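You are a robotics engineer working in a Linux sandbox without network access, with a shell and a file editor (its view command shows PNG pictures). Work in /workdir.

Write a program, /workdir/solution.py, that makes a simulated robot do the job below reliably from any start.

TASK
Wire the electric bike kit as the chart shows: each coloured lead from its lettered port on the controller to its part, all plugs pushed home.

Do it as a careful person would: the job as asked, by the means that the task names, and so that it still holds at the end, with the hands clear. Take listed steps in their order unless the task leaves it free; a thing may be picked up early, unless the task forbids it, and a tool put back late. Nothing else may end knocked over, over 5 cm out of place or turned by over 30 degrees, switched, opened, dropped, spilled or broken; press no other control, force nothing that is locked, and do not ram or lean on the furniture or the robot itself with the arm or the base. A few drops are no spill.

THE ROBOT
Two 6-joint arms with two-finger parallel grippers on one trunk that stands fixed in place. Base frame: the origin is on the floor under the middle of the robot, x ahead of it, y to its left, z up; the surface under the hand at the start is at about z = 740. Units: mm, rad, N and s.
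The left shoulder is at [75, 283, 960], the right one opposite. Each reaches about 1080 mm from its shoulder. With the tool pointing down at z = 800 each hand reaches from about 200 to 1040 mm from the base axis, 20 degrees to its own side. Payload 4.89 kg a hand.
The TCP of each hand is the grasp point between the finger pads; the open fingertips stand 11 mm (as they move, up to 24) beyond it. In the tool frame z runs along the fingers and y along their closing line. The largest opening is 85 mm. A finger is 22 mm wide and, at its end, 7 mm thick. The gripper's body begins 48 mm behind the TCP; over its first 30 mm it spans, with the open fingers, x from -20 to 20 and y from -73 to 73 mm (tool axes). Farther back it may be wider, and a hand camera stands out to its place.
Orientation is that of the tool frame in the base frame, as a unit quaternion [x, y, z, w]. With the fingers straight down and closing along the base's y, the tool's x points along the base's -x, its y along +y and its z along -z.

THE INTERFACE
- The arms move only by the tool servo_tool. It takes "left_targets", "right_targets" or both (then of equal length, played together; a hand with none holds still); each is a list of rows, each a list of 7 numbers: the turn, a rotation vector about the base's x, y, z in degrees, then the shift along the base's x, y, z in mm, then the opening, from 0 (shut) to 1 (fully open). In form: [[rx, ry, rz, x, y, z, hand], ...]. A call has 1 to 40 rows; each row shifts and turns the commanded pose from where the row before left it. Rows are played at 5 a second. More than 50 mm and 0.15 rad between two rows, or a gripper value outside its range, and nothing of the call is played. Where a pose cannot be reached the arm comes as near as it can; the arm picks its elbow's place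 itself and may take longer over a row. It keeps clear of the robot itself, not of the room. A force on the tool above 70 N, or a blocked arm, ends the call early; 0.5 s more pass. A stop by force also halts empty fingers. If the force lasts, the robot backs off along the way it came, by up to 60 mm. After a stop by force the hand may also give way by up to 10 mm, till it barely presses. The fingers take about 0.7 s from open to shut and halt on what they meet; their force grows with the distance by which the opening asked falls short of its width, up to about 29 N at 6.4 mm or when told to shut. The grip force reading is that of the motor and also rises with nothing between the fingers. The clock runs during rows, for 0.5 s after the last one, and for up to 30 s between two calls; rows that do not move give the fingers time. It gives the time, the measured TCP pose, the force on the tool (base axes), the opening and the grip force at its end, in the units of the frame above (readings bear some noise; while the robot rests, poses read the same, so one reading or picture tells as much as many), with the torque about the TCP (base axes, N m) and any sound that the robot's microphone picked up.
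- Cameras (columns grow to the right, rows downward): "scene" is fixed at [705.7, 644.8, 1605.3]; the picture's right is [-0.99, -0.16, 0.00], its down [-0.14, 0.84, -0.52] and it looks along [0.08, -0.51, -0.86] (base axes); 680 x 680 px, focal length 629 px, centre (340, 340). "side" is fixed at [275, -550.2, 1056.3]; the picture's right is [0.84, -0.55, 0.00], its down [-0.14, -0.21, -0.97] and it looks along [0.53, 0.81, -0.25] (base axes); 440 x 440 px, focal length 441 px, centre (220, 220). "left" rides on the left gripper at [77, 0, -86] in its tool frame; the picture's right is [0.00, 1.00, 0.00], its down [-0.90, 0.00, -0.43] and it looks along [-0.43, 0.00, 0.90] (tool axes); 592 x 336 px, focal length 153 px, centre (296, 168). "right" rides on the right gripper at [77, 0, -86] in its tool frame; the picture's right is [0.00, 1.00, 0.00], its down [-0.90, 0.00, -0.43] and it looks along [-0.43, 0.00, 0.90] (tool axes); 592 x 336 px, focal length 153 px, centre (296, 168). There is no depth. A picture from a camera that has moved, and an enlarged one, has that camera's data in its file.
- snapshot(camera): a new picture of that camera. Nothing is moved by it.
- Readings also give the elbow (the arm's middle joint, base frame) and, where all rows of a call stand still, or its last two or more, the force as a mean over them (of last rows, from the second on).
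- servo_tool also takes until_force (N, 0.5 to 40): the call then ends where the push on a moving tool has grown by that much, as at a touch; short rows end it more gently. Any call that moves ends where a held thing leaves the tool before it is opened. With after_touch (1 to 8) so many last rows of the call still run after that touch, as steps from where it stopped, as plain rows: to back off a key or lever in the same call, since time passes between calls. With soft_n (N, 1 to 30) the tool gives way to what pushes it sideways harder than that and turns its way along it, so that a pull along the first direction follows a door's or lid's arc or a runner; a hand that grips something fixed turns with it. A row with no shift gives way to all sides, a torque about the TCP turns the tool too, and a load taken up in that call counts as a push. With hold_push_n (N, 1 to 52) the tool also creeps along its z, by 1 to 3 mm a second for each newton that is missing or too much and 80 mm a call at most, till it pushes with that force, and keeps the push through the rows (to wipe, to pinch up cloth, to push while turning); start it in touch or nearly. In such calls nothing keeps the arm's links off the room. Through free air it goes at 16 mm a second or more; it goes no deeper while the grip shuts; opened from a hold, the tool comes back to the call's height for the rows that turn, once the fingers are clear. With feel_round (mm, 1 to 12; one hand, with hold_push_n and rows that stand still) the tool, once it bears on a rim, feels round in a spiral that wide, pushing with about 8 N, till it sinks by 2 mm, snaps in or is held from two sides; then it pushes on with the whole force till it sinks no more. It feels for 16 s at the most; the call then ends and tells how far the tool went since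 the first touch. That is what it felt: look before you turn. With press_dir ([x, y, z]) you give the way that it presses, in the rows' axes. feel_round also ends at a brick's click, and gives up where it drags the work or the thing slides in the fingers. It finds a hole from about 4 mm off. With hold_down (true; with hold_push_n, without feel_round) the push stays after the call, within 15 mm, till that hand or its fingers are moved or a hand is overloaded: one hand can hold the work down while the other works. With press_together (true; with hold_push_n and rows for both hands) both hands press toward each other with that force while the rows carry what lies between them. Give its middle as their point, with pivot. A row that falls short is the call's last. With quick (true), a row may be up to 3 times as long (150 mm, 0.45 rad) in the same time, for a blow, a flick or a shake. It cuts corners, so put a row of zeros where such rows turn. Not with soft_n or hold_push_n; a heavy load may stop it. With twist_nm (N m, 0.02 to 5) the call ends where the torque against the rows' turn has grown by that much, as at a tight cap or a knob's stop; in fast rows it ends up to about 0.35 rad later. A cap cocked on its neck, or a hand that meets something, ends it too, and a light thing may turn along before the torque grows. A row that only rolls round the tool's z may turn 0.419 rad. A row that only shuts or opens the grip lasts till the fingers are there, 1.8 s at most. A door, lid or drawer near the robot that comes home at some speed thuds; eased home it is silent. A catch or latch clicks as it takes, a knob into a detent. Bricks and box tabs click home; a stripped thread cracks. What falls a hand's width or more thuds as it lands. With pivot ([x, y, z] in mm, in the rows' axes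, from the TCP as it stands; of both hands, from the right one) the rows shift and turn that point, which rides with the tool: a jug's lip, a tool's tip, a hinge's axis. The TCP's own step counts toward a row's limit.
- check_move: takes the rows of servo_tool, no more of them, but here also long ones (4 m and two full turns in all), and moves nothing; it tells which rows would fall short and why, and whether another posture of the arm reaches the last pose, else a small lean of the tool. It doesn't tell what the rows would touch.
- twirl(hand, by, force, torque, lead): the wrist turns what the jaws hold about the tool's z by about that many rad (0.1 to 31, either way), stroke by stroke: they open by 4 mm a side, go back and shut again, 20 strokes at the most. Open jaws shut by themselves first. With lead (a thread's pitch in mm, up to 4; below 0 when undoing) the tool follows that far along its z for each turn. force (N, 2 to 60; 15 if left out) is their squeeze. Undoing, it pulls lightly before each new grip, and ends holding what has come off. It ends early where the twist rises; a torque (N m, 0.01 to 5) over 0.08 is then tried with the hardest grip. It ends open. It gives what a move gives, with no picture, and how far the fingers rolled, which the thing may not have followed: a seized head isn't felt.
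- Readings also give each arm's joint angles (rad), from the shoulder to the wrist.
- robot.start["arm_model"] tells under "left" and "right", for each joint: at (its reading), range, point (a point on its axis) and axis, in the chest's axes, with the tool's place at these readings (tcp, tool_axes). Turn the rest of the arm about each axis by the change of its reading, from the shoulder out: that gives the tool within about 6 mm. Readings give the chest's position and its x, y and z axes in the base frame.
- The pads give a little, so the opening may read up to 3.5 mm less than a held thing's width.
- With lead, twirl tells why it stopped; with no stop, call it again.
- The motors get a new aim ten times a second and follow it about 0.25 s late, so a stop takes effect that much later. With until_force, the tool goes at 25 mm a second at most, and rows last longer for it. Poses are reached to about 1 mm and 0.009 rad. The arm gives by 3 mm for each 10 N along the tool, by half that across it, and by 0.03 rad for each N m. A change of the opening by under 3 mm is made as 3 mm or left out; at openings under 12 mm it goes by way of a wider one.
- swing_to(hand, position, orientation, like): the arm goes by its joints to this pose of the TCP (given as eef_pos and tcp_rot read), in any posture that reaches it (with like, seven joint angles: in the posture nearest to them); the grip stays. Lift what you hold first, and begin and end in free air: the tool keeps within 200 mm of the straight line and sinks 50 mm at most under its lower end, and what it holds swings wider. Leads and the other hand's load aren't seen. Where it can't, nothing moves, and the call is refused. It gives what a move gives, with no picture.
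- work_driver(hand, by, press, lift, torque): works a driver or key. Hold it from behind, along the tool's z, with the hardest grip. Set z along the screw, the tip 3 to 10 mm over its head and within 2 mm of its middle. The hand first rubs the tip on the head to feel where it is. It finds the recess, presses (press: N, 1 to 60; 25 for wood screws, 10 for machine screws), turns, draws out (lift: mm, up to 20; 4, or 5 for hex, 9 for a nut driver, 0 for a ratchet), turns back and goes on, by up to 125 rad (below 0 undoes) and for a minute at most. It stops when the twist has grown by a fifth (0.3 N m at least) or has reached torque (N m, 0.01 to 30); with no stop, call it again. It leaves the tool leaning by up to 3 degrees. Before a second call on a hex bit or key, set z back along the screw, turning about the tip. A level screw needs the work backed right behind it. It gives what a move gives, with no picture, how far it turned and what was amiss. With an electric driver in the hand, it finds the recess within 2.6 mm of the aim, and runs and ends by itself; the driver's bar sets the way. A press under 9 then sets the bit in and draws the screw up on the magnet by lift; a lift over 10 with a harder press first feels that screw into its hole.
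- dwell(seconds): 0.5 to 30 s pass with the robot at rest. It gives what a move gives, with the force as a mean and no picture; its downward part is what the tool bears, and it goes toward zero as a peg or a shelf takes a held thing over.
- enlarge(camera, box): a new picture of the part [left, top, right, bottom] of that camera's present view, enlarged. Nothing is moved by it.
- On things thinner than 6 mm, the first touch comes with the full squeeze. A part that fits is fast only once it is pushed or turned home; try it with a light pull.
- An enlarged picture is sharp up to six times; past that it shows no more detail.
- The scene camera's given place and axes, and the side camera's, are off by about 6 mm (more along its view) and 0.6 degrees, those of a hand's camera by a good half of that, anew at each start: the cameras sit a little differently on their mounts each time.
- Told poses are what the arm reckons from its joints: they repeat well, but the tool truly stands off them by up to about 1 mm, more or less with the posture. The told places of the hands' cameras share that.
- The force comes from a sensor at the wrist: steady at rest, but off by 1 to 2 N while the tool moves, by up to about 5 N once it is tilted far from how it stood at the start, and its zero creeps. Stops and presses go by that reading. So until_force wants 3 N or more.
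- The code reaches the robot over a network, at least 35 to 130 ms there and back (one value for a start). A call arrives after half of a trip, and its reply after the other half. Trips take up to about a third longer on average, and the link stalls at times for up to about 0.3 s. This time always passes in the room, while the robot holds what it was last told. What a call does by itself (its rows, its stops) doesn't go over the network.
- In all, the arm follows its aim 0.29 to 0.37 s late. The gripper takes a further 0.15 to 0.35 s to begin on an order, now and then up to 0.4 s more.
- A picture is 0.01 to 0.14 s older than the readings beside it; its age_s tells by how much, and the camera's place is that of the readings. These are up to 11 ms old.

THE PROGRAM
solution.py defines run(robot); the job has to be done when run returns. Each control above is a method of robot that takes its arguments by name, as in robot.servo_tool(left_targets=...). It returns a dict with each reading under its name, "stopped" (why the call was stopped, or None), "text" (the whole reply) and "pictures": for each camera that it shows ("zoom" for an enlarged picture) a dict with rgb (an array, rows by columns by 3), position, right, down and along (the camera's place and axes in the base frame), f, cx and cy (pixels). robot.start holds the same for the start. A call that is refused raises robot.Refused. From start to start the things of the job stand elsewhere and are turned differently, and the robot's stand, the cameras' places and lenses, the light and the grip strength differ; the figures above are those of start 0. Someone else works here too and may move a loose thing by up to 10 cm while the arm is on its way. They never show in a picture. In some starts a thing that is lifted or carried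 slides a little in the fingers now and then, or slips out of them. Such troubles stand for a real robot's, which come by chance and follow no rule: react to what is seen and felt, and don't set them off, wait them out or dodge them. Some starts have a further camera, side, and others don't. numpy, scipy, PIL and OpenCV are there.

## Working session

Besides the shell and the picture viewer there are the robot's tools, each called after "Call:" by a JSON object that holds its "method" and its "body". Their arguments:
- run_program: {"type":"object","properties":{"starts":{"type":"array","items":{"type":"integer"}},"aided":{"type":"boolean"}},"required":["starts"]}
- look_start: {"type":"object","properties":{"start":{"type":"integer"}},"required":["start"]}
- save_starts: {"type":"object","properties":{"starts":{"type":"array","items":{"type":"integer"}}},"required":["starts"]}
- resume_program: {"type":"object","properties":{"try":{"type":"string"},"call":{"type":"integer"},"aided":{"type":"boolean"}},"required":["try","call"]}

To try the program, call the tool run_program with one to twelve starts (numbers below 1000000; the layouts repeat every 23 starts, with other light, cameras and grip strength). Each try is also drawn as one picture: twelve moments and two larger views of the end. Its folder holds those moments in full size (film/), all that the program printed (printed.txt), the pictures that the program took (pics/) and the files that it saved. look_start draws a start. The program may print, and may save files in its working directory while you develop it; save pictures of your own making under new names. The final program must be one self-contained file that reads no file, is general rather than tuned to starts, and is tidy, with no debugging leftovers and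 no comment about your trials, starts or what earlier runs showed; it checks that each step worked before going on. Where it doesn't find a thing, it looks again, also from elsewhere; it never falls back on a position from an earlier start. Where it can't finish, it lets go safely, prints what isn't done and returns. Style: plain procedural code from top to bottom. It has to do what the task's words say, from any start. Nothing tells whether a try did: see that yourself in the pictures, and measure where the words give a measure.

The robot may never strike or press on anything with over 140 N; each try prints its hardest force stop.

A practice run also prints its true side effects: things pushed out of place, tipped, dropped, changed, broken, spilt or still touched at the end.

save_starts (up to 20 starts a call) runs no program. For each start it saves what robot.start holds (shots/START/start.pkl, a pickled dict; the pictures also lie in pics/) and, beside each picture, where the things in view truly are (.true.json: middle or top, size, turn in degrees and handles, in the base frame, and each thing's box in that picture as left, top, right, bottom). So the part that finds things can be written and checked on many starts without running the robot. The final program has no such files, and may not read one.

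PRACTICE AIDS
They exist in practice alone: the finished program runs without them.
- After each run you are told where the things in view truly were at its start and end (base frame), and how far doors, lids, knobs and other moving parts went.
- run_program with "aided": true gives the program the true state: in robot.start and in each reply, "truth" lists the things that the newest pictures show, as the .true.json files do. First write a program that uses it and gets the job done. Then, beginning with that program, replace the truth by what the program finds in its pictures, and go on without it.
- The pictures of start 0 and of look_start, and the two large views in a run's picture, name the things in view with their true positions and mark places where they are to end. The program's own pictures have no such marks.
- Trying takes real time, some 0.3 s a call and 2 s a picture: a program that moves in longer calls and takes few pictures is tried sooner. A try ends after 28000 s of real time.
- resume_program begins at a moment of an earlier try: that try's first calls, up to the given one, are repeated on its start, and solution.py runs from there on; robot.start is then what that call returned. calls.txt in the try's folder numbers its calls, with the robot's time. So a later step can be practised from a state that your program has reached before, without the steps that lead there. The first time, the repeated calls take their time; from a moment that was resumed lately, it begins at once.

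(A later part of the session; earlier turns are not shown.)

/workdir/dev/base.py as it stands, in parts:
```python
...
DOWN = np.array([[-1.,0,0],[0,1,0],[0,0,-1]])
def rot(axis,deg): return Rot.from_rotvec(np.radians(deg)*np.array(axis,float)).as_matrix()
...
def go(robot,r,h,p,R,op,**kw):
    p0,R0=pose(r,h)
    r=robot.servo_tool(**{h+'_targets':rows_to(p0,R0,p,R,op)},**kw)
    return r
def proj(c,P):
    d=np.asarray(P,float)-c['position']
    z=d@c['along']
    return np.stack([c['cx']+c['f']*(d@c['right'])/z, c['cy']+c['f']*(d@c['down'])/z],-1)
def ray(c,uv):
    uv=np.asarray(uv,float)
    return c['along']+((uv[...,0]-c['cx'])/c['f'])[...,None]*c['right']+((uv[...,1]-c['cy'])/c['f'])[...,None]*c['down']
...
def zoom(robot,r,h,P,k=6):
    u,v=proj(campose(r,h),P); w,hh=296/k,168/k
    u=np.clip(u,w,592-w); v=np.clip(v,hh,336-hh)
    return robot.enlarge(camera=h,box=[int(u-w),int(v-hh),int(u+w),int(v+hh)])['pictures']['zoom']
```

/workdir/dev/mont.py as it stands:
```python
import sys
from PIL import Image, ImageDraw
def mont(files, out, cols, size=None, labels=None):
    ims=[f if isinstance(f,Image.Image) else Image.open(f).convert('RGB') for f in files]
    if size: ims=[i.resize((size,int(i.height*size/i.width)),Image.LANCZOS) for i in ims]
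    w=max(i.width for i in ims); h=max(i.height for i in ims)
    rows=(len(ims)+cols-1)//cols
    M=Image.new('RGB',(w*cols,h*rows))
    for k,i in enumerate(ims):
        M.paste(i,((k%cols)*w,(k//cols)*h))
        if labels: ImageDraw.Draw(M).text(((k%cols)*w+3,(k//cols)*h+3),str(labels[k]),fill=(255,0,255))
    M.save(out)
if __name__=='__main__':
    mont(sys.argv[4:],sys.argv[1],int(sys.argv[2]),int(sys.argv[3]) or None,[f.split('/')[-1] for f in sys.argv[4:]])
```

View /workdir/v/a.png

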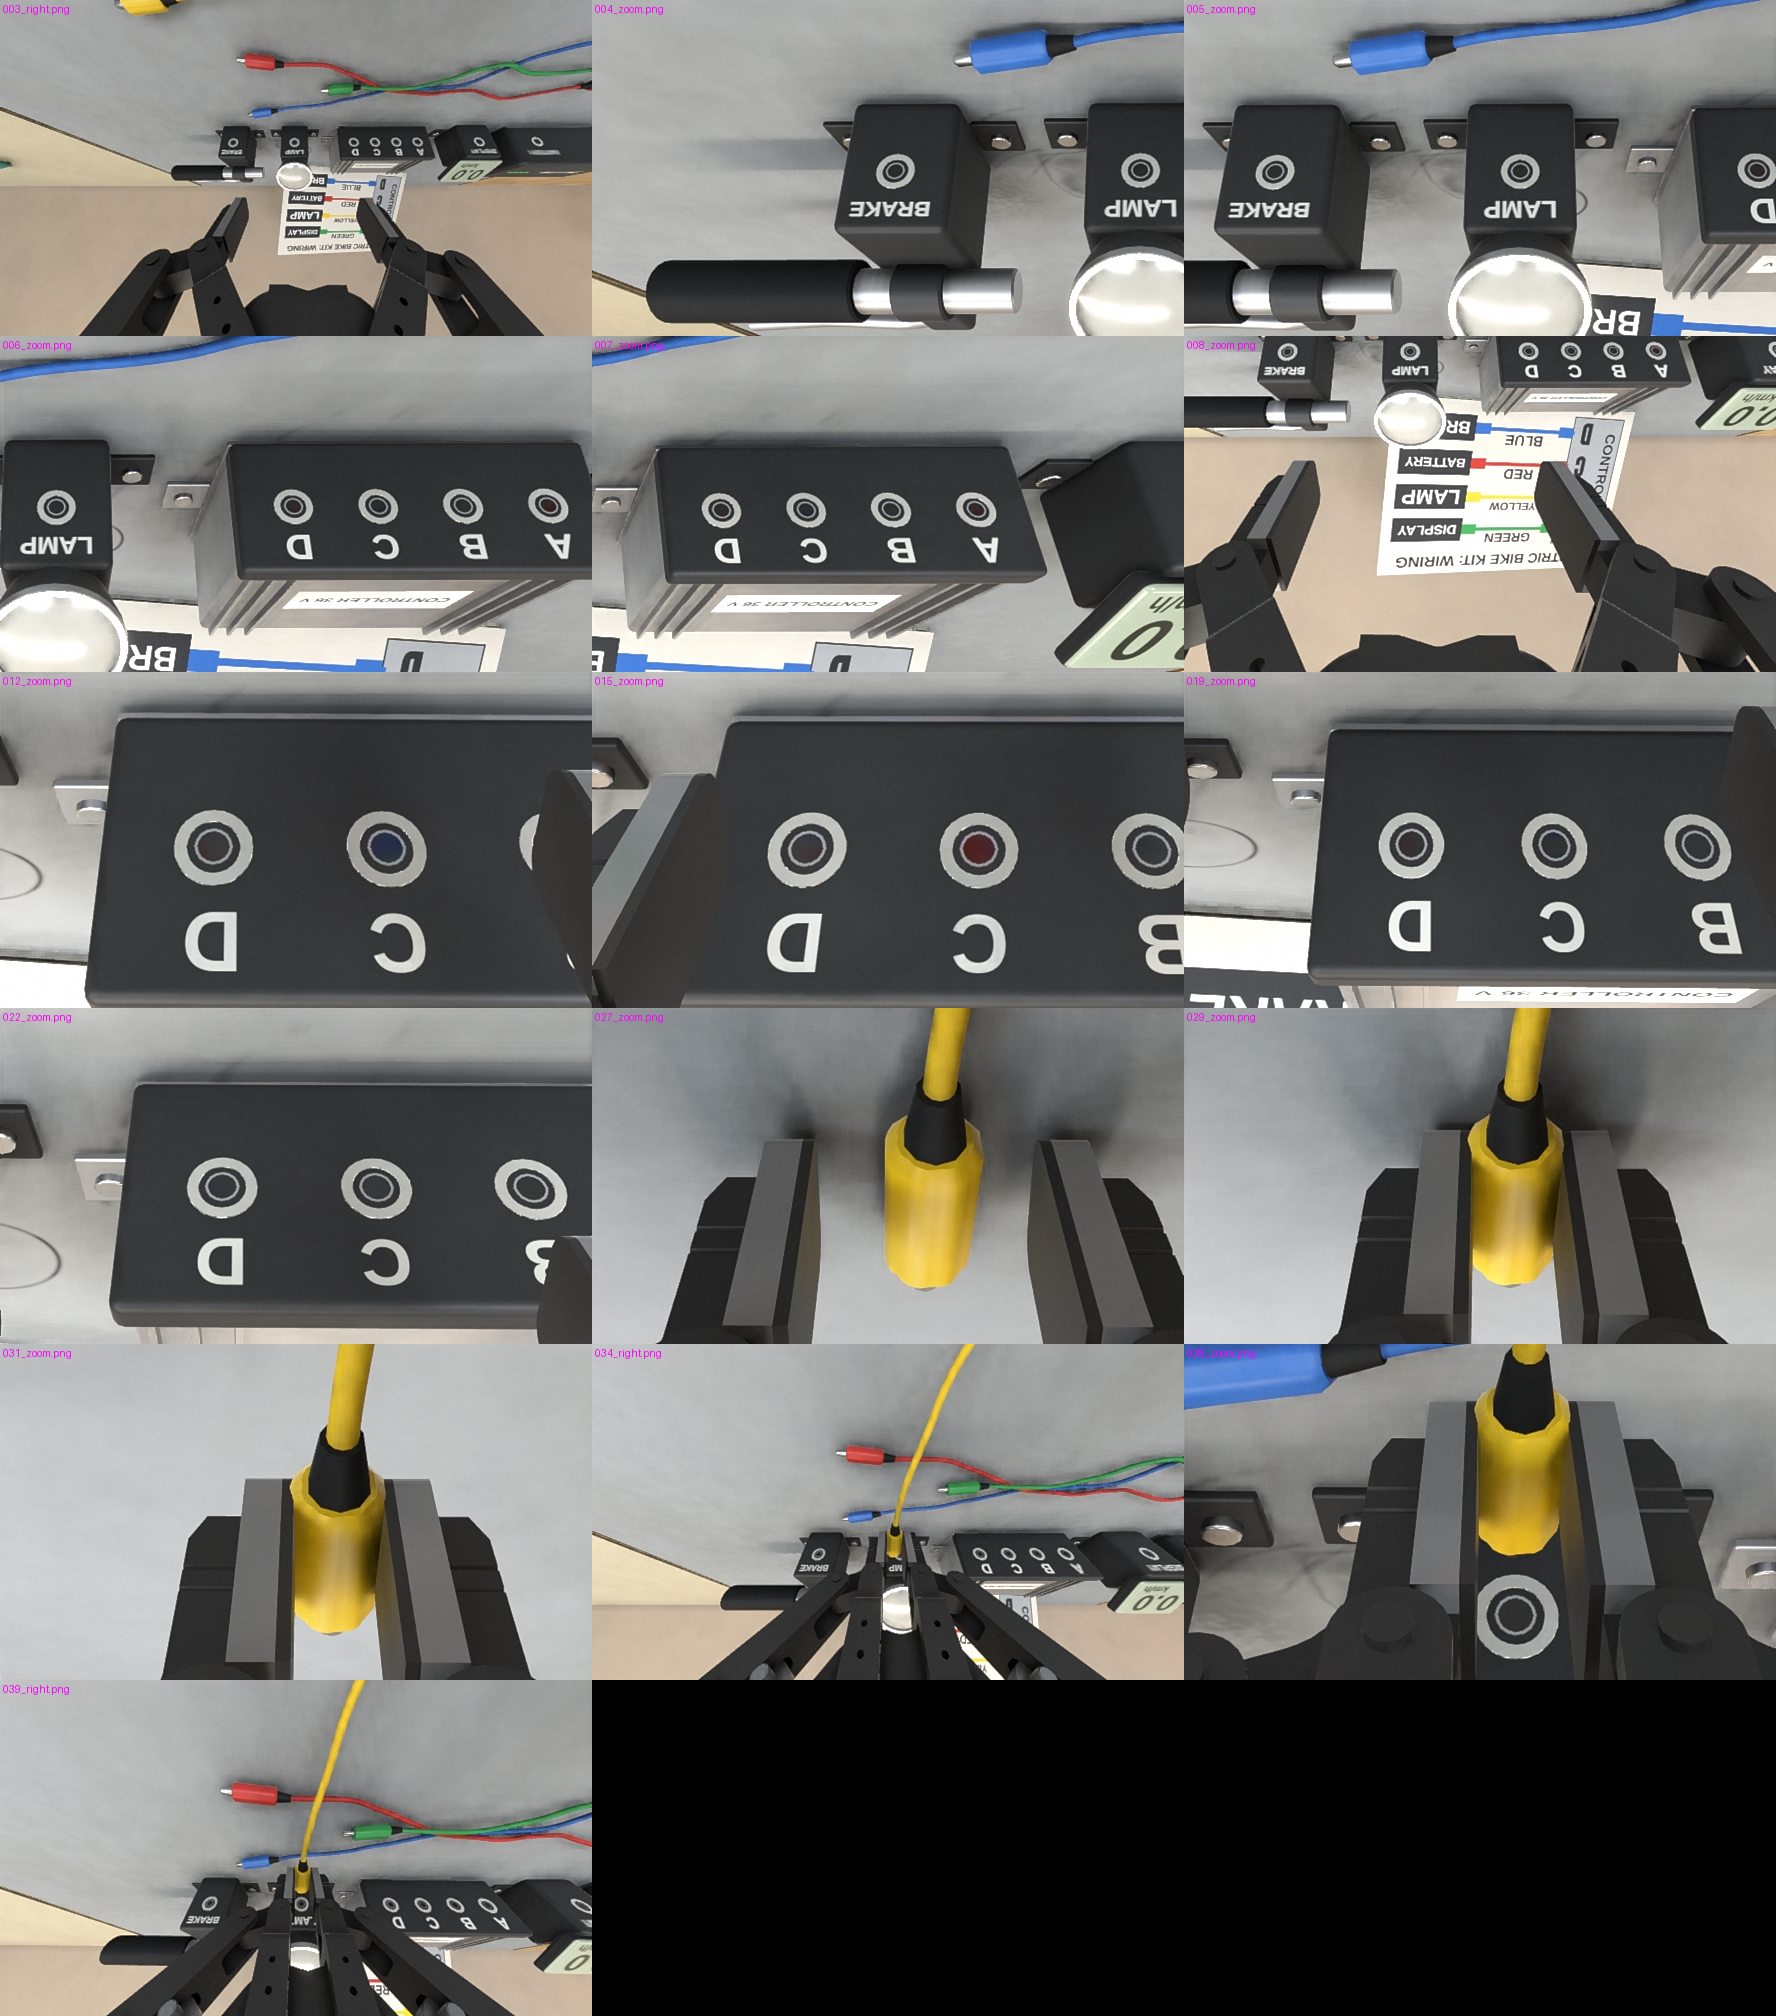

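View /workdir/v/b.png

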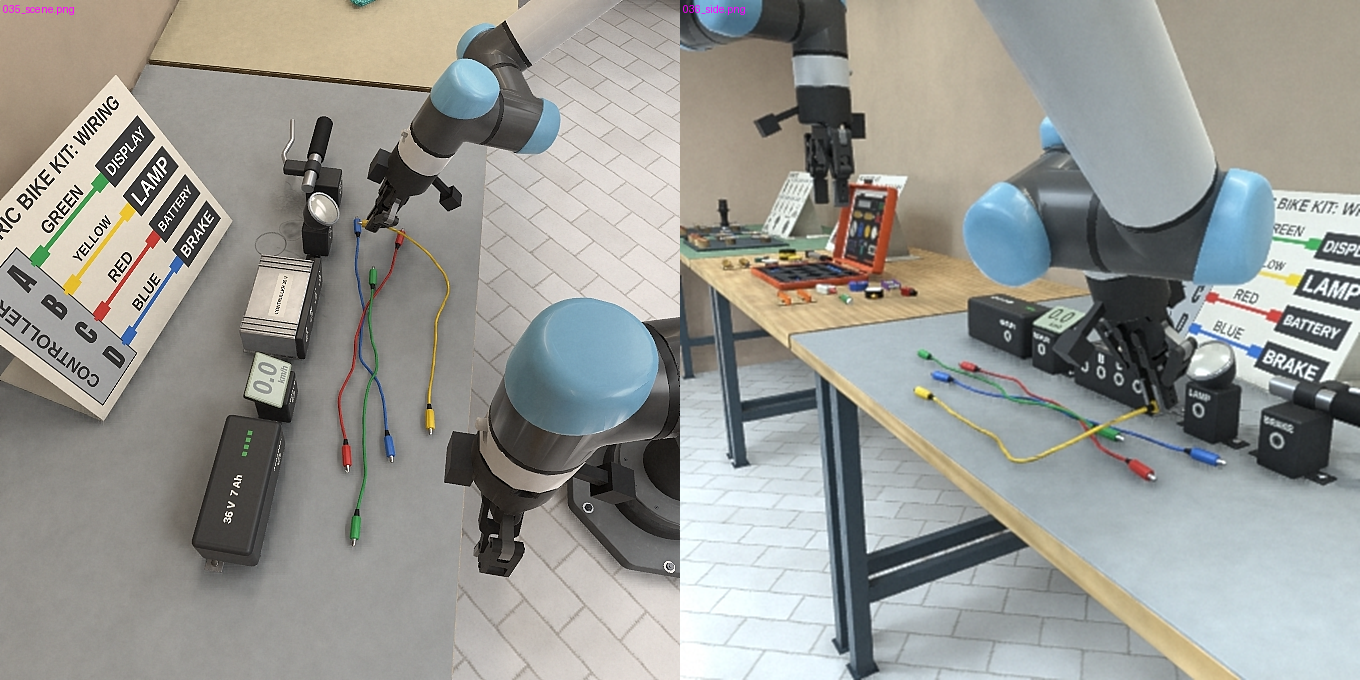

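```bash
cd /workdir; cat > dev/ring1.py <<'E'
import sys; sys.path.insert(0,'dev')
from base import *; from ld import *
from scipy import ndimage as ndi, optimize as opt
import glob
def edges(c,C,yaw,r0=4.,r1=10.5):
    g=c['rgb'].astype(float).mean(2)
    e1=np.array([-np.sin(yaw),np.cos(yaw),0]);e2=np.array([0,0,1.])
    a=np.linspace(0,2*np.pi,48,endpoint=False); rr=np.arange(r0,r1,.05)
    D=np.cos(a)[:,None]*e1+np.sin(a)[:,None]*e2
    uv=proj(c,C+D[:,None]*rr[None,:,None])
    pr=ndi.map_coordinates(g,[uv[...,1]-.5,uv[...,0]-.5],order=1)
    I,O=[],[]
    for k in range(48):
        p=pr[k]; m=np.argmax(p); hi=np.median(p[p>.8*p[m]]); lo=np.percentile(p,15); t=(hi+lo)/2
        i=m
        while i>0 and p[i]>t:i-=1
        j=m
        while j<len(p)-1 and p[j]>t:j+=1
        if i==0 or j==len(p)-1: continue
        I.append(uv[k,i]+(uv[k,i+1]-uv[k,i])*(t-p[i])/(p[i+1]-p[i]));O.append(uv[k,j]+(uv[k,j-1]-uv[k,j])*(t-p[j])/(p[j-1]-p[j]))
    return np.array(I),np.array(O)
def rad(c,uv,C,yaw):
    n=np.array([np.cos(yaw),np.sin(yaw),0]); d=ray(c,uv); P=c['position']+d*(((C-c['position'])@n)/(d@n))[:,None]
    return np.linalg.norm(P-C,axis=1)
p='runs/005_start0/pics/'
obs={'012':[(213,847-672),(386,848-672)],'015':[(807-592,850-672),(979-592,850-672)],'019':[(1411-1184,845-672),(1554-1184,846-672)],'022':[(222,1188-1008),(376,1188-1008)]}
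data=[]
for k,l in obs.items():
    c=ld(p+k+'_zoom')
    for j,uv in enumerate(l):
        d=ray(c,uv); C=c['position']+d*(846-c['position'][0])/d[0]
        I,O=edges(c,C,0); data.append((k,j,c,I,O))
def res(x):
    out=[]
    for k,j,c,I,O in data:
        out+= [rad(c,I,x[3*j:3*j+3],x[6])-x[7],rad(c,O,x[3*j:3*j+3],x[6])-x[8]]
    return np.concatenate(out)
s=opt.least_squares(res,[846,57,778,846,93,778,0,5.5,8.5]); print(s.x.round(3),s.fun.std())
for k,j,c,I,O in data:
    f=opt.least_squares(lambda x:np.r_[rad(c,I,x,s.x[6])-s.x[7],rad(c,O,x,s.x[6])-s.x[8]],s.x[3*j:3*j+3]); print(k,j,f.x.round(2),f.fun.std().round(3),len(I))
E
python3 dev/ring1.py
cat > dev/ik.py <<'E'
import sys; sys.path.insert(0,'dev')
from base import *
from scipy import optimize as opt
def T(yaw,tilt): return rot([0,0,1],yaw)@rot([0,1,0],-tilt)@DOWN
s=pickle.load(open('shots/0/start.pkl','rb'))
def fk(m,q):
    R=np.eye(3);t=np.zeros(3)
    for i in range(7):
        if i==2: continue
        Ri=Rot.from_rotvec(np.array(m['axis'][i])*(q[i]-m['at'][i])).as_matrix();p=np.array(m['point'][i])
        t=t+R@(p-Ri@p);R=R@Ri
    return R@m['tcp']+t+[0,0,960],R@np.array(m['tool_axes']).T
def ik(h,p,R):
    m=s['arm_model'][h]
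    def f(q):
        a,b=fk(m,q); return np.r_[a-p,200*Rot.from_matrix(b@R.T).as_rotvec(),1e-3*q[2]]
    o=opt.least_squares(f,m['at']); return o.x,np.linalg.norm(o.fun)
if __name__=='__main__':
  for tilt in (10,15,20,25):
    for h,ys in (('right',(-250,-100,0,100)),('left',(-50,0,50,100,200,300))):
        print(tilt,h,[(x,y,round(ik(h,[x-24,y,800],T(0,tilt))[0][3],2)) for x in (850,920) for y in ys])
E
python3 dev/ik.py | sed 's/np.float64//g'
```

```text
[8.45524e+02 5.70540e+01 7.78687e+02 8.45403e+02 9.29810e+01 7.78848e+02
 7.00000e-03 5.48300e+00 8.22900e+00] 0.14427218263865818
012 0 [845.63  57.05 778.57] 0.06 48
012 1 [845.32  92.95 778.81] 0.05 48
015 0 [845.63  56.92 778.86] 0.063 48
015 1 [845.68  92.82 778.97] 0.057 48
019 0 [845.22  57.19 778.61] 0.048 48
019 1 [845.48  93.17 778.63] 0.05 48
022 0 [845.32  57.04 778.85] 0.062 48
022 1 [845.58  93.02 778.77] 0.076 48
10 right [(850, -250, (1.36)), (850, -100, (1.16)), (850, 0, (0.93)), (850, 100, (0.56)), (920, -250, (1.06)), (920, -100, (0.82)), (920, 0, (0.5)), (920, 100, (0.0))]
10 left [(850, -50, (0.77)), (850, 0, (0.93)), (850, 50, (1.06)), (850, 100, (1.16)), (850, 200, (1.31)), (850, 300, (1.4)), (920, -50, (0.06)), (920, 0, (0.5)), (920, 50, (0.69)), (920, 100, (0.82)), (920, 200, (1.0)), (920, 300, (1.1))]
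15 right [(850, -250, (1.43)), (850, -100, (1.24)), (850, 0, (1.02)), (850, 100, (0.69)), (920, -250, (1.15)), (920, -100, (0.93)), (920, 0, (0.65)), (920, 100, (0.0))]
15 left [(850, -50, (0.88)), (850, 0, (1.02)), (850, 50, (1.14)), (850, 100, (1.24)), (850, 200, (1.38)), (850, 300, (1.47)), (920, -50, (0.41)), (920, 0, (0.65)), (920, 50, (0.81)), (920, 100, (0.93)), (920, 200, (1.09)), (920, 300, (1.19))]
20 right [(850, -250, (1.5)), (850, -100, (1.31)), (850, 0, (1.1)), (850, 100, (0.79)), (920, -250, (1.23)), (920, -100, (1.02)), (920, 0, (0.76)), (920, 100, (0.24))]
20 left [(850, -50, (0.96)), (850, 0, (1.1)), (850, 50, (1.21)), (850, 100, (1.31)), (850, 200, (1.45)), (850, 300, (1.54)), (920, -50, (0.57)), (920, 0, (0.76)), (920, 50, (0.91)), (920, 100, (1.02)), (920, 200, (1.18)), (920, 300, (1.27))]
25 right [(850, -250, (1.56)), (850, -100, (1.37)), (850, 0, (1.17)), (850, 100, (0.87)), (920, -250, (1.3)), (920, -100, (1.09)), (920, 0, (0.86)), (920, 100, (0.44))]
25 left [(850, -50, (1.03)), (850, 0, (1.17)), (850, 50, (1.28)), (850, 100, (1.37)), (850, 200, (1.51)), (850, 300, (1.6)), (920, -50, (0.69)), (920, 0, (0.86)), (920, 50, (0.99)), (920, 100, (1.09)), (920, 200, (1.25)), (920, 300, (1.34))]
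```

```bash
cd /workdir; python3 - <<'E'
import sys; sys.path.insert(0,'dev')
from mont import mont
from PIL import Image
L=[('runs/004_start0/pics/007_zoom.png',(250,0,420,336)),('runs/005_start0/pics/027_zoom.png',(250,0,420,336)),('runs/005_start0/pics/031_zoom.png',(255,0,425,336)),('runs/005_start0/pics/038_zoom.png',(255,0,425,336))]
mont([Image.open(f).convert('RGB').crop(b).resize((170*3,336*3),Image.BICUBIC) for f,b in L],'v/a.png',4)
E
```

```text
(no output)
```

View /workdir/v/a.png

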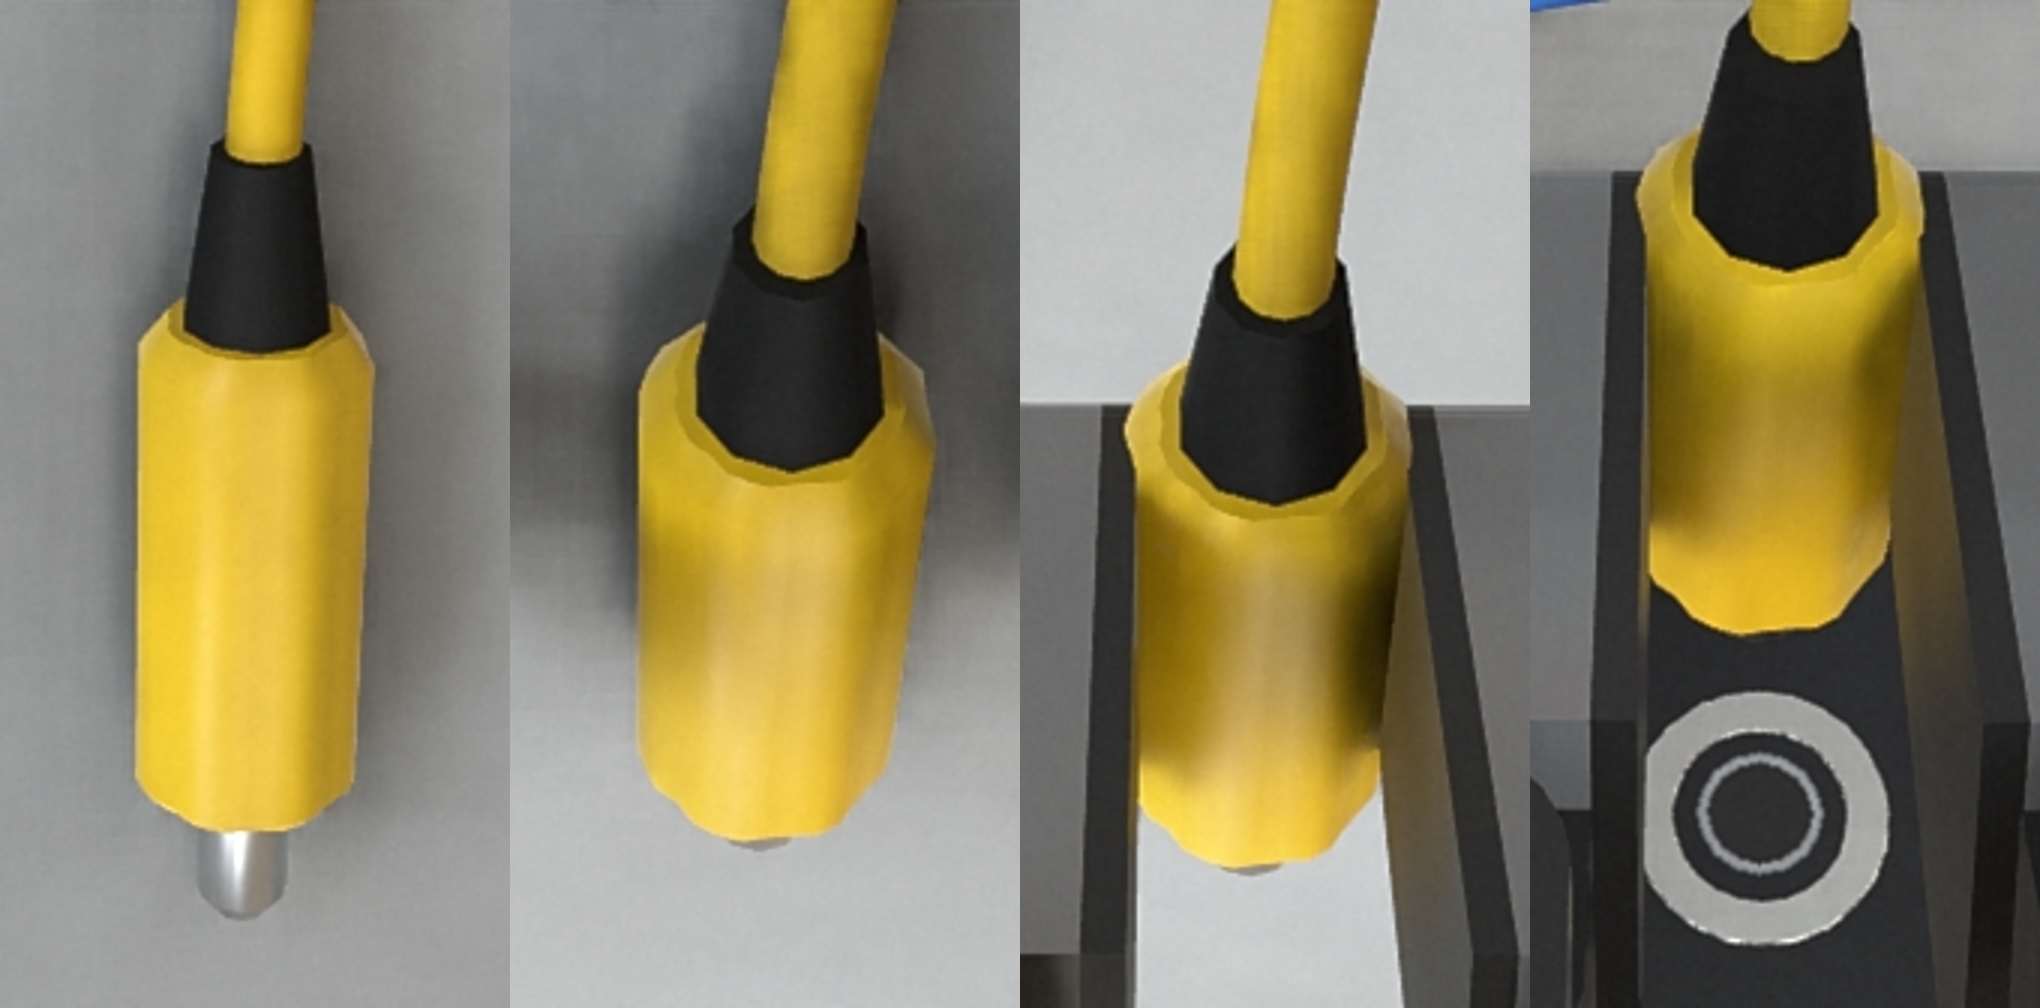

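```bash
cd /workdir; cat > dev/fit1.py <<'E'
from scipy import ndimage as ndi, optimize as opt
UP=np.array([0,0,1.])
def unit(v): return v/np.linalg.norm(v,axis=-1,keepdims=True)
def sample(img,uv): return ndi.map_coordinates(img,[uv[...,1]-.5,uv[...,0]-.5],order=1,mode='nearest')
def ring_fit(c,C,n):
    g=c['rgb'].astype(float).mean(2)
    e1=np.cross(UP,n); a=np.linspace(0,2*np.pi,48,endpoint=False); D=np.cos(a)[:,None]*e1+np.sin(a)[:,None]*UP
    rr=np.arange(4.2,9.6,.05)
    for it in range(3):
        uv=proj(c,C+D[:,None]*rr[None,:,None]); pr=sample(g,uv)
        lo,hi=np.percentile(pr,15),np.percentile(pr,80); w=np.clip((pr-lo)/(hi-lo)*2-.5,0,1)
        ok=(w[:,0]<.3)&(w[:,-1]<.3)&(abs(w.sum(1)*.05-2.75)<.5)
        rm=(w*rr).sum(1)/np.maximum(w.sum(1),1e-6)
        d=ray(c,proj(c,C+D[ok]*rm[ok,None]))
        def res(x): return np.linalg.norm(c['position']+d*(((x-c['position'])@n)/(d@n))[:,None]-x,axis=1)-6.86
        f=opt.least_squares(res,C,loss='soft_l1',f_scale=.1); C=f.x
    return C,ok.sum(),f.fun.std()
TINT={'red':(200,40,35),'green':(40,150,60),'blue':(40,95,200),'yellow':(225,180,25)}
def tint(rgb,col):
    t=np.array(TINT[col],float); t=unit(t-t.mean())
    return rgb.astype(np.float32)@t.astype(np.float32)
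PM=[6.3,14.3,6.2,-15,3.9,-25,2.2]
def marks(C,a,eye,pm=PM):
    e=eye-C; v=unit(e-(e@a)*a); w=np.cross(a,v); P,Tn,O,G=[],[],[],[]
    for s in np.linspace(-12.5,12.5,9):
        for k in (-1,1): P.append(C+s*a+pm[0]*(k*w+.09*v)*.996);Tn.append(a);O.append(k*w);G.append(0)
    for g,(s,r,span,out,n) in enumerate(((pm[1],pm[2],55,1,13),(pm[3],pm[4],80,-1,13),(pm[5],pm[6],50,1,5))):
        for t in np.radians(np.linspace(-span,span,n)):
            P.append(C+s*a+r*(np.cos(t)*v+np.sin(t)*w));Tn.append(-np.sin(t)*v+np.cos(t)*w);O.append(out*a);G.append(g+1)
    return np.array(P),np.array(Tn),np.array(O),np.array(G)
def find_edges(c,m,C,a,reach,pm=PM):
    P,Tn,O,G=marks(C,a,c['position'],pm); uv=proj(c,P); t=unit(proj(c,P+.1*Tn)-uv); n=np.stack([t[:,1],-t[:,0]],1)
    n*=np.sign(((proj(c,P+.1*O)-uv)*n).sum(1))[:,None]
    k=c['f']/((C-c['position'])@c['along']); s=np.arange(-reach*k,reach*k,.25)
    pr=sample(m,uv[:,None]+n[:,None]*s[None,:,None]); gr=-ndi.gaussian_filter1d(pr,4,axis=1,order=1)*4
    i=gr.argmax(1); return uv+n*s[i][:,None],n,(gr.max(1)>6)&(i>0)&(i<len(s)-1),G
def axis(y,p): return np.array([np.cos(y)*np.cos(p),np.sin(y)*np.cos(p),np.sin(p)])
def plug_fit(c,col,C,a,pm=PM):
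    m=tint(c['rgb'],col); x=np.r_[C,np.arctan2(a[1],a[0]),np.arcsin(a[2])]
    for reach in (4,3,2,1,1):
        E,n,ok,G=find_edges(c,m,x[:3],axis(*x[3:]),reach,pm)
        res=lambda x:((proj(c,marks(x[:3],axis(*x[3:]),c['position'],pm)[0])-E)*n).sum(1)[ok]
        f=opt.least_squares(res,x,loss='soft_l1',f_scale=1,x_scale=[1,1,1,.03,.03]); x=f.x
    return x,f.fun,(E,n,ok,G)
E
cat > dev/t1.py <<'E'
import sys; sys.path.insert(0,'dev')
from base import *; from ld import *; from mont import *
exec(open('dev/fit1.py').read())
np.set_printoptions(suppress=True,precision=2)
L=[('runs/004_start0/pics/007_zoom',[682,-160,746.5],-85),('runs/004_start0/pics/030_zoom',[682,-160,746.5],-85),('runs/005_start0/pics/027_zoom',[682,-160,746.5],-85),('runs/005_start0/pics/029_zoom',[682,-160,746.5],-85),('runs/005_start0/pics/031_zoom',[682,-160,806.5],-85),('runs/005_start0/pics/038_zoom',[789,-50,778],0)]
ims=[];D=[]
for f,C,y in L:
    c=ld(f); d=np.array(C,float); a=axis(np.radians(y),0)
    d=d+4*c['right']
    x,res,(E,n,ok,G)=plug_fit(c,'yellow',d,a); print(f,x[:3],np.degrees(x[3:]),res.std(),ok.sum(),'tip',x[:3]+25*axis(*x[3:]))
    D.append((c,x,E,n,ok))
    im=cv2.resize(c['rgb'],None,fx=3,fy=3,interpolation=cv2.INTER_CUBIC)
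    for p in E[ok]: cv2.circle(im,tuple((p*3).astype(int)),3,(255,0,0),-1)
    for p in proj(c,np.r_[marks(x[:3],axis(*x[3:]),c['position'])[0],[x[:3]+25*axis(*x[3:])]]): cv2.circle(im,tuple((p*3).astype(int)),2,(0,0,255),-1)
    ims.append(Image.fromarray(im[:,780:1230]))
mont(ims[1:],'v/a.png',5)
d=ray(c,(332,271)); print(ring_fit(c,c['position']+d*(846-c['position'][0])/d[0],np.array([1.,0,0])))
E
python3 dev/t1.py
```

```text
runs/004_start0/pics/007_zoom [ 685.67 -158.91  751.76] [-85.09  -2.57] 0.3745371251713268 49 tip [ 687.81 -183.79  750.64]
runs/004_start0/pics/030_zoom [ 685.41 -156.91  751.69] [-85.08  -1.21] 0.6930325498716944 49 tip [ 687.55 -181.81  751.16]
runs/005_start0/pics/027_zoom [ 685.67 -157.47  750.91] [-85.03  -0.88] 0.8575762310731789 49 tip [ 687.83 -182.38  750.53]
runs/005_start0/pics/029_zoom [ 685.47 -162.13  748.7 ] [-84.78   0.48] 1.5209873292038543 44 tip [ 687.74 -187.03  748.91]
runs/005_start0/pics/031_zoom [ 686.   -161.89  810.15] [-84.88   0.03] 1.3747205471066528 44 tip [ 688.23 -186.8   810.16]
runs/005_start0/pics/038_zoom [791.11 -44.8  778.92] [-0.55  0.87] 1.2721675085331743 44 tip [816.11 -45.04 779.3 ]
(array([845.85, -44.1 , 777.62]), np.int64(43), np.float64(0.04774372786549259))
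```

View /workdir/v/a.png

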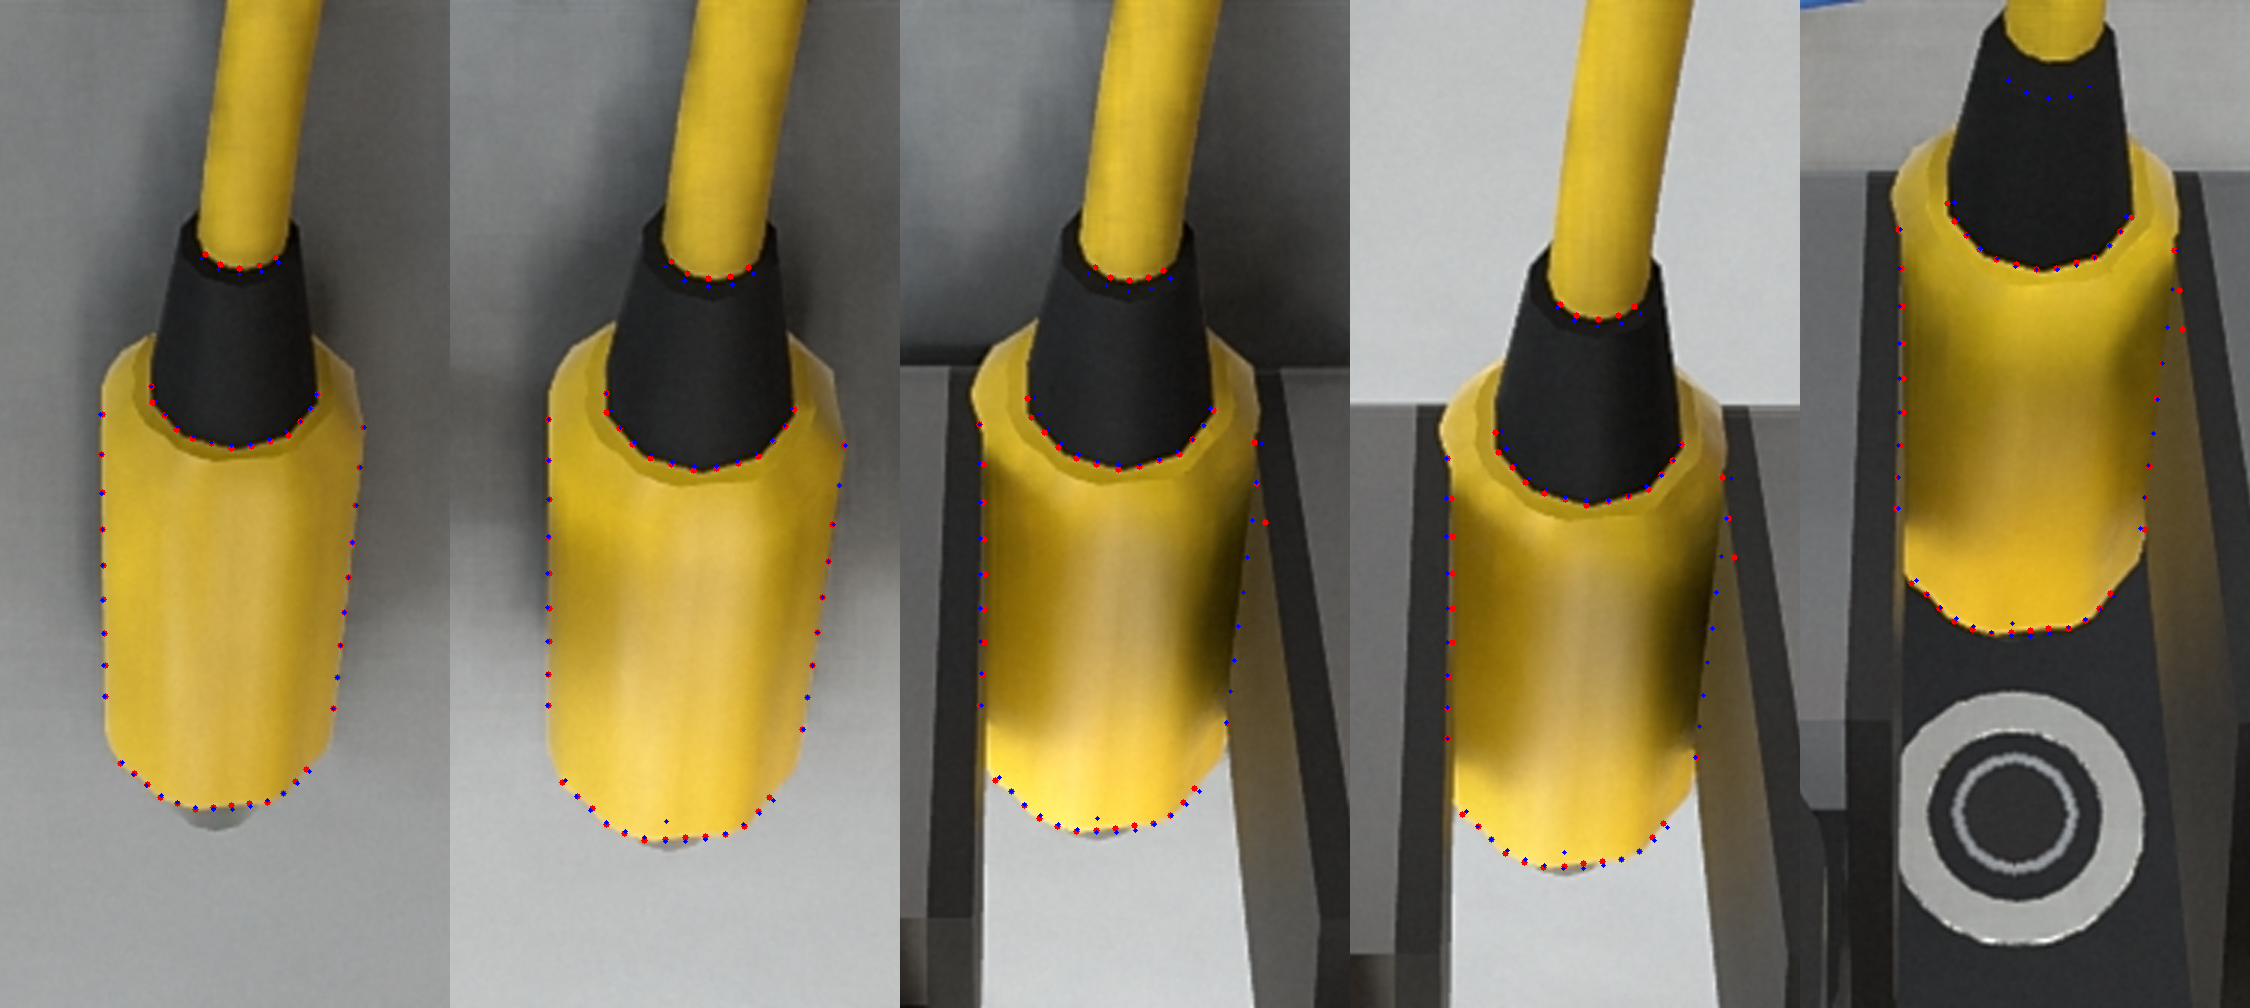

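```bash
cd /workdir; cat dev/base.py > solution.py; cat >> solution.py <<'E'
def T(yaw,tilt): return rot([0,0,1],yaw)@rot([0,1,0],-tilt)@DOWN
def show(tag,r): print(tag,r['time_s'],r['right_eef_pos'],r['right_force'],r['right_opening'],(r['stopped'] or '')[:60],[l for l in r['text'].split('\n') if not l.startswith(('left','right_','chest','time_s','right j'))])
def run(robot):
    r=robot.dwell(seconds=.5)
    h='right'; R=T(0,22)
    p0=np.array([813.85,-48.6,793.9])
    for dy,dz in ((4,0),(-3,0),(0,3),(0,-3),(2,0),(-2,0),(0,2),(0,-2),(0,0)):
        r=go(robot,r,h,p0+[-4,dy,dz],R,0)
        r=go(robot,r,h,p0+[-4,dy,dz],R,0)
        show(f'{dy},{dz} at',r)
        r=robot.servo_tool(right_targets=[[0,0,0,1,0,0,0]]*12,until_force=4)
        show('   ',r)
        zoom(robot,r,h,np.array(r['right_eef_pos'])+[15,0,-21])
        if (dy,dz)!=(0,0): r=robot.servo_tool(right_targets=[[0,0,0,-8,0,0,0]])
    for k in range(10):
        r=robot.servo_tool(right_targets=[[0,0,0,1,0,0,0]]+[[0,0,0,0,0,0,0]]*2)
        show('push',r)
        if r['right_force'][0]<-28: break
    zoom(robot,r,h,np.array(r['right_eef_pos'])+[15,0,-21])
    for k in range(10):
        r=robot.servo_tool(right_targets=[[0,0,0,-1,0,0,0]]+[[0,0,0,0,0,0,0]]*2)
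        show('pull',r)
E
```

```text
(no output)
```

Call:
{"method": "resume_program", "body": {"try": "005_start0", "call": 35, "aided": true}}

```text
start 0: the program ran to its end; ended at 94 s after 66 calls; force stops 0; side effects: ebike yellow lead b is still touched; picture: runs/006_start0/film.png
truly, at the start (base frame, mm): green lead middle [743.0, 218.0, 747.0]; green plug middle [731.0, 427.0, 746.0], turned -177.0 degrees; green plug middle [765.0, 9.0, 746.0], turned -174.0 degrees; yellow lead middle [665.0, 49.0, 742.0]; yellow plug middle [648.0, 258.0, 746.0], turned 5.0 degrees; yellow plug middle [682.0, -160.0, 746.0], turned 5.0 degrees; red lead middle [764.0, 122.0, 744.0]; red plug middle [759.0, 328.0, 746.0], turned 13.0 degrees; red plug middle [730.0, -84.0, 746.0], turned -7.0 degrees; blue lead middle [763.0, 106.0, 742.0]; blue plug middle [700.0, 305.0, 746.0], turned 17.0 degrees; blue plug middle [808.0, -98.0, 746.0], turned 12.0 degrees
truly, at the end (base frame, mm): green lead middle [743.0, 218.0, 747.0]; green plug middle [731.0, 427.0, 746.0], turned -177.0 degrees; green plug middle [765.0, 9.0, 746.0], turned -174.0 degrees; yellow lead middle [684.0, 60.0, 748.0]; yellow plug middle [646.0, 254.0, 746.0], turned 2.0 degrees; yellow plug middle [823.0, -49.0, 772.0], turned 92.0 degrees; red lead middle [764.0, 122.0, 744.0]; red plug middle [759.0, 328.0, 746.0], turned 13.0 degrees; red plug middle [730.0, -84.0, 746.0], turned -7.0 degrees; blue lead middle [763.0, 106.0, 742.0]; blue plug middle [700.0, 305.0, 746.0], turned 17.0 degrees; blue plug middle [808.0, -98.0, 746.0], turned 12.0 degrees; wiring chart middle [1171.0, 107.0, 873.0], turned -102.0 degrees
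4.1 [814.1, -50.4, 794.0] [-0.6, 0.6, -1.1] 12.8 stopped in row 7 (right hand): the force on the tool changed ["stopped in row 7 (right hand): the force on the tool changed by as much as was asked; the commanded pose now lies on the row's line, as far along as the tool got"]
0,2 at 56.8 [810.2, -49.3, 796.1] [-0.1, 0.8, -0.9] 12.8  []
    58.5 [813.9, -48.8, 796.3] [-0.9, 0.3, -1.1] 12.8 stopped in row 6 (right hand): the force on the tool changed ["stopped in row 6 (right hand): the force on the tool changed by as much as was asked; the commanded pose now lies on the row's line, as far along as the tool got"]
0,-2 at 61.2 [809.8, -48.9, 791.4] [-0.2, 0.9, -1.3] 12.8  []
    63.4 [814.0, -49.1, 791.3] [-1.0, 1.5, -1.3] 12.8 stopped in row 8 (right hand): the force on the tool changed ["stopped in row 8 (right hand): the force on the tool changed by as much as was asked; the commanded pose now lies on the row's line, as far along as the tool got"]
0,0 at 66.1 [809.9, -48.3, 793.7] [-0.1, 1.3, -1.3] 12.8  []
    67.9 [814.2, -48.5, 793.5] [-1.3, 0.5, -1.4] 12.8 stopped in row 7 (right hand): the force on the tool changed ["stopped in row 7 (right hand): the force on the tool changed by as much as was asked; the commanded pose now lies on the row's line, as far along as the tool got"]
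push 69.3 [814.3, -48.5, 793.6] [-4.1, 0.0, -1.1] 12.8  []
push 70.6 [814.3, -48.4, 793.7] [-7.1, -1.0, -0.4] 12.8  []
push 71.9 [814.4, -48.4, 793.7] [-10.2, -1.8, 0.0] 12.8  []
push 73.2 [814.5, -48.3, 793.8] [-13.4, -2.5, 0.8] 12.8  []
push 74.4 [814.6, -48.3, 794.0] [-16.7, -1.2, 1.1] 12.8  []
push 75.7 [814.7, -48.2, 794.0] [-20.0, -2.4, 1.4] 12.8  []
push 77.0 [817.6, -48.2, 794.1] [-13.1, -2.3, 1.3] 12.4  []
push 78.3 [817.6, -48.2, 794.1] [-13.2, -2.4, 1.0] 12.4  []
push 79.5 [817.7, -48.2, 794.0] [-17.2, -3.7, 3.2] 12.4  []
push 80.8 [817.9, -48.3, 793.9] [-19.7, -2.6, 3.8] 12.4  []
pull 82.1 [818.0, -48.3, 793.9] [-16.8, -3.3, 1.6] 12.4  []
pull 83.4 [818.0, -48.3, 793.9] [-13.7, -2.7, 1.3] 12.4  []
pull 84.7 [817.9, -48.4, 793.8] [-10.4, -1.8, 0.5] 12.4  []
pull 86.0 [817.9, -48.4, 793.8] [-7.4, -1.1, -0.2] 12.4  []
pull 87.2 [817.8, -48.5, 793.7] [-4.4, -0.3, -1.0] 12.4  []
pull 88.5 [817.8, -48.4, 793.6] [-1.0, -1.8, -1.5] 12.4  []
pull 89.8 [817.6, -48.8, 793.6] [2.1, -0.9, -2.0] 12.4  []
pull 91.0 [815.6, -48.8, 793.5] [-0.6, -1.5, -2.0] 12.4  []
pull 92.3 [815.6, -48.8, 793.5] [-0.7, -1.7, -1.3] 12.4  []
pull 93.6 [814.5, -47.8, 793.3] [-0.5, 0.8, -1.4] 12.4  []
```

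```bash
cd /workdir; cut -c1-75 runs/006_start0/printed.txt | head -20; python3 - <<'E'
import sys,glob; sys.path.insert(0,'dev')
from mont import mont
from PIL import Image
L=sorted(glob.glob('runs/006_start0/pics/*zoom.png'))[-10:]
mont([Image.open(f).convert('RGB').crop((230,30,430,336)).resize((300,459),Image.BICUBIC) for f in L],'v/a.png',5)
E
```

```text
4,0 at 28.0 [809.5, -44.8, 793.8] [0.2, 1.6, -1.1] 12.8  []
    30.0 [813.9, -44.3, 793.5] [-0.3, 1.0, -1.1] 12.8 stopped in row 7 (rig
-3,0 at 32.7 [809.6, -52.1, 794.0] [-0.3, 1.4, -0.8] 12.8  []
    34.7 [814.1, -52.0, 793.9] [-0.7, 0.8, -1.1] 12.8 stopped in row 8 (rig
0,3 at 37.4 [809.9, -48.4, 796.7] [-0.4, 1.4, -1.9] 12.8  []
    39.8 [815.4, -49.1, 796.9] [-1.4, 0.9, -1.5] 12.8 stopped in row 9 (rig
0,-3 at 42.6 [809.1, -49.1, 791.0] [0.2, 1.0, -1.1] 12.8  []
    44.8 [813.8, -49.1, 790.6] [-1.6, 0.9, -1.2] 12.8 stopped in row 8 (rig
2,0 at 47.4 [810.1, -46.8, 793.7] [-0.3, 1.1, -1.7] 12.8  []
    49.5 [813.8, -47.0, 793.5] [-1.1, 0.6, -1.9] 12.8 stopped in row 8 (rig
-2,0 at 52.3 [810.1, -50.2, 793.6] [-0.1, 1.0, -0.8] 12.8  []
    54.1 [814.1, -50.4, 794.0] [-0.6, 0.6, -1.1] 12.8 stopped in row 7 (rig
0,2 at 56.8 [810.2, -49.3, 796.1] [-0.1, 0.8, -0.9] 12.8  []
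    58.5 [813.9, -48.8, 796.3] [-0.9, 0.3, -1.1] 12.8 stopped in row 6 (rig
0,-2 at 61.2 [809.8, -48.9, 791.4] [-0.2, 0.9, -1.3] 12.8  []
    63.4 [814.0, -49.1, 791.3] [-1.0, 1.5, -1.3] 12.8 stopped in row 8 (rig
0,0 at 66.1 [809.9, -48.3, 793.7] [-0.1, 1.3, -1.3] 12.8  []
    67.9 [814.2, -48.5, 793.5] [-1.3, 0.5, -1.4] 12.8 stopped in row 7 (rig
push 69.3 [814.3, -48.5, 793.6] [-4.1, 0.0, -1.1] 12.8  []
push 70.6 [814.3, -48.4, 793.7] [-7.1, -1.0, -0.4] 12.8  []
```

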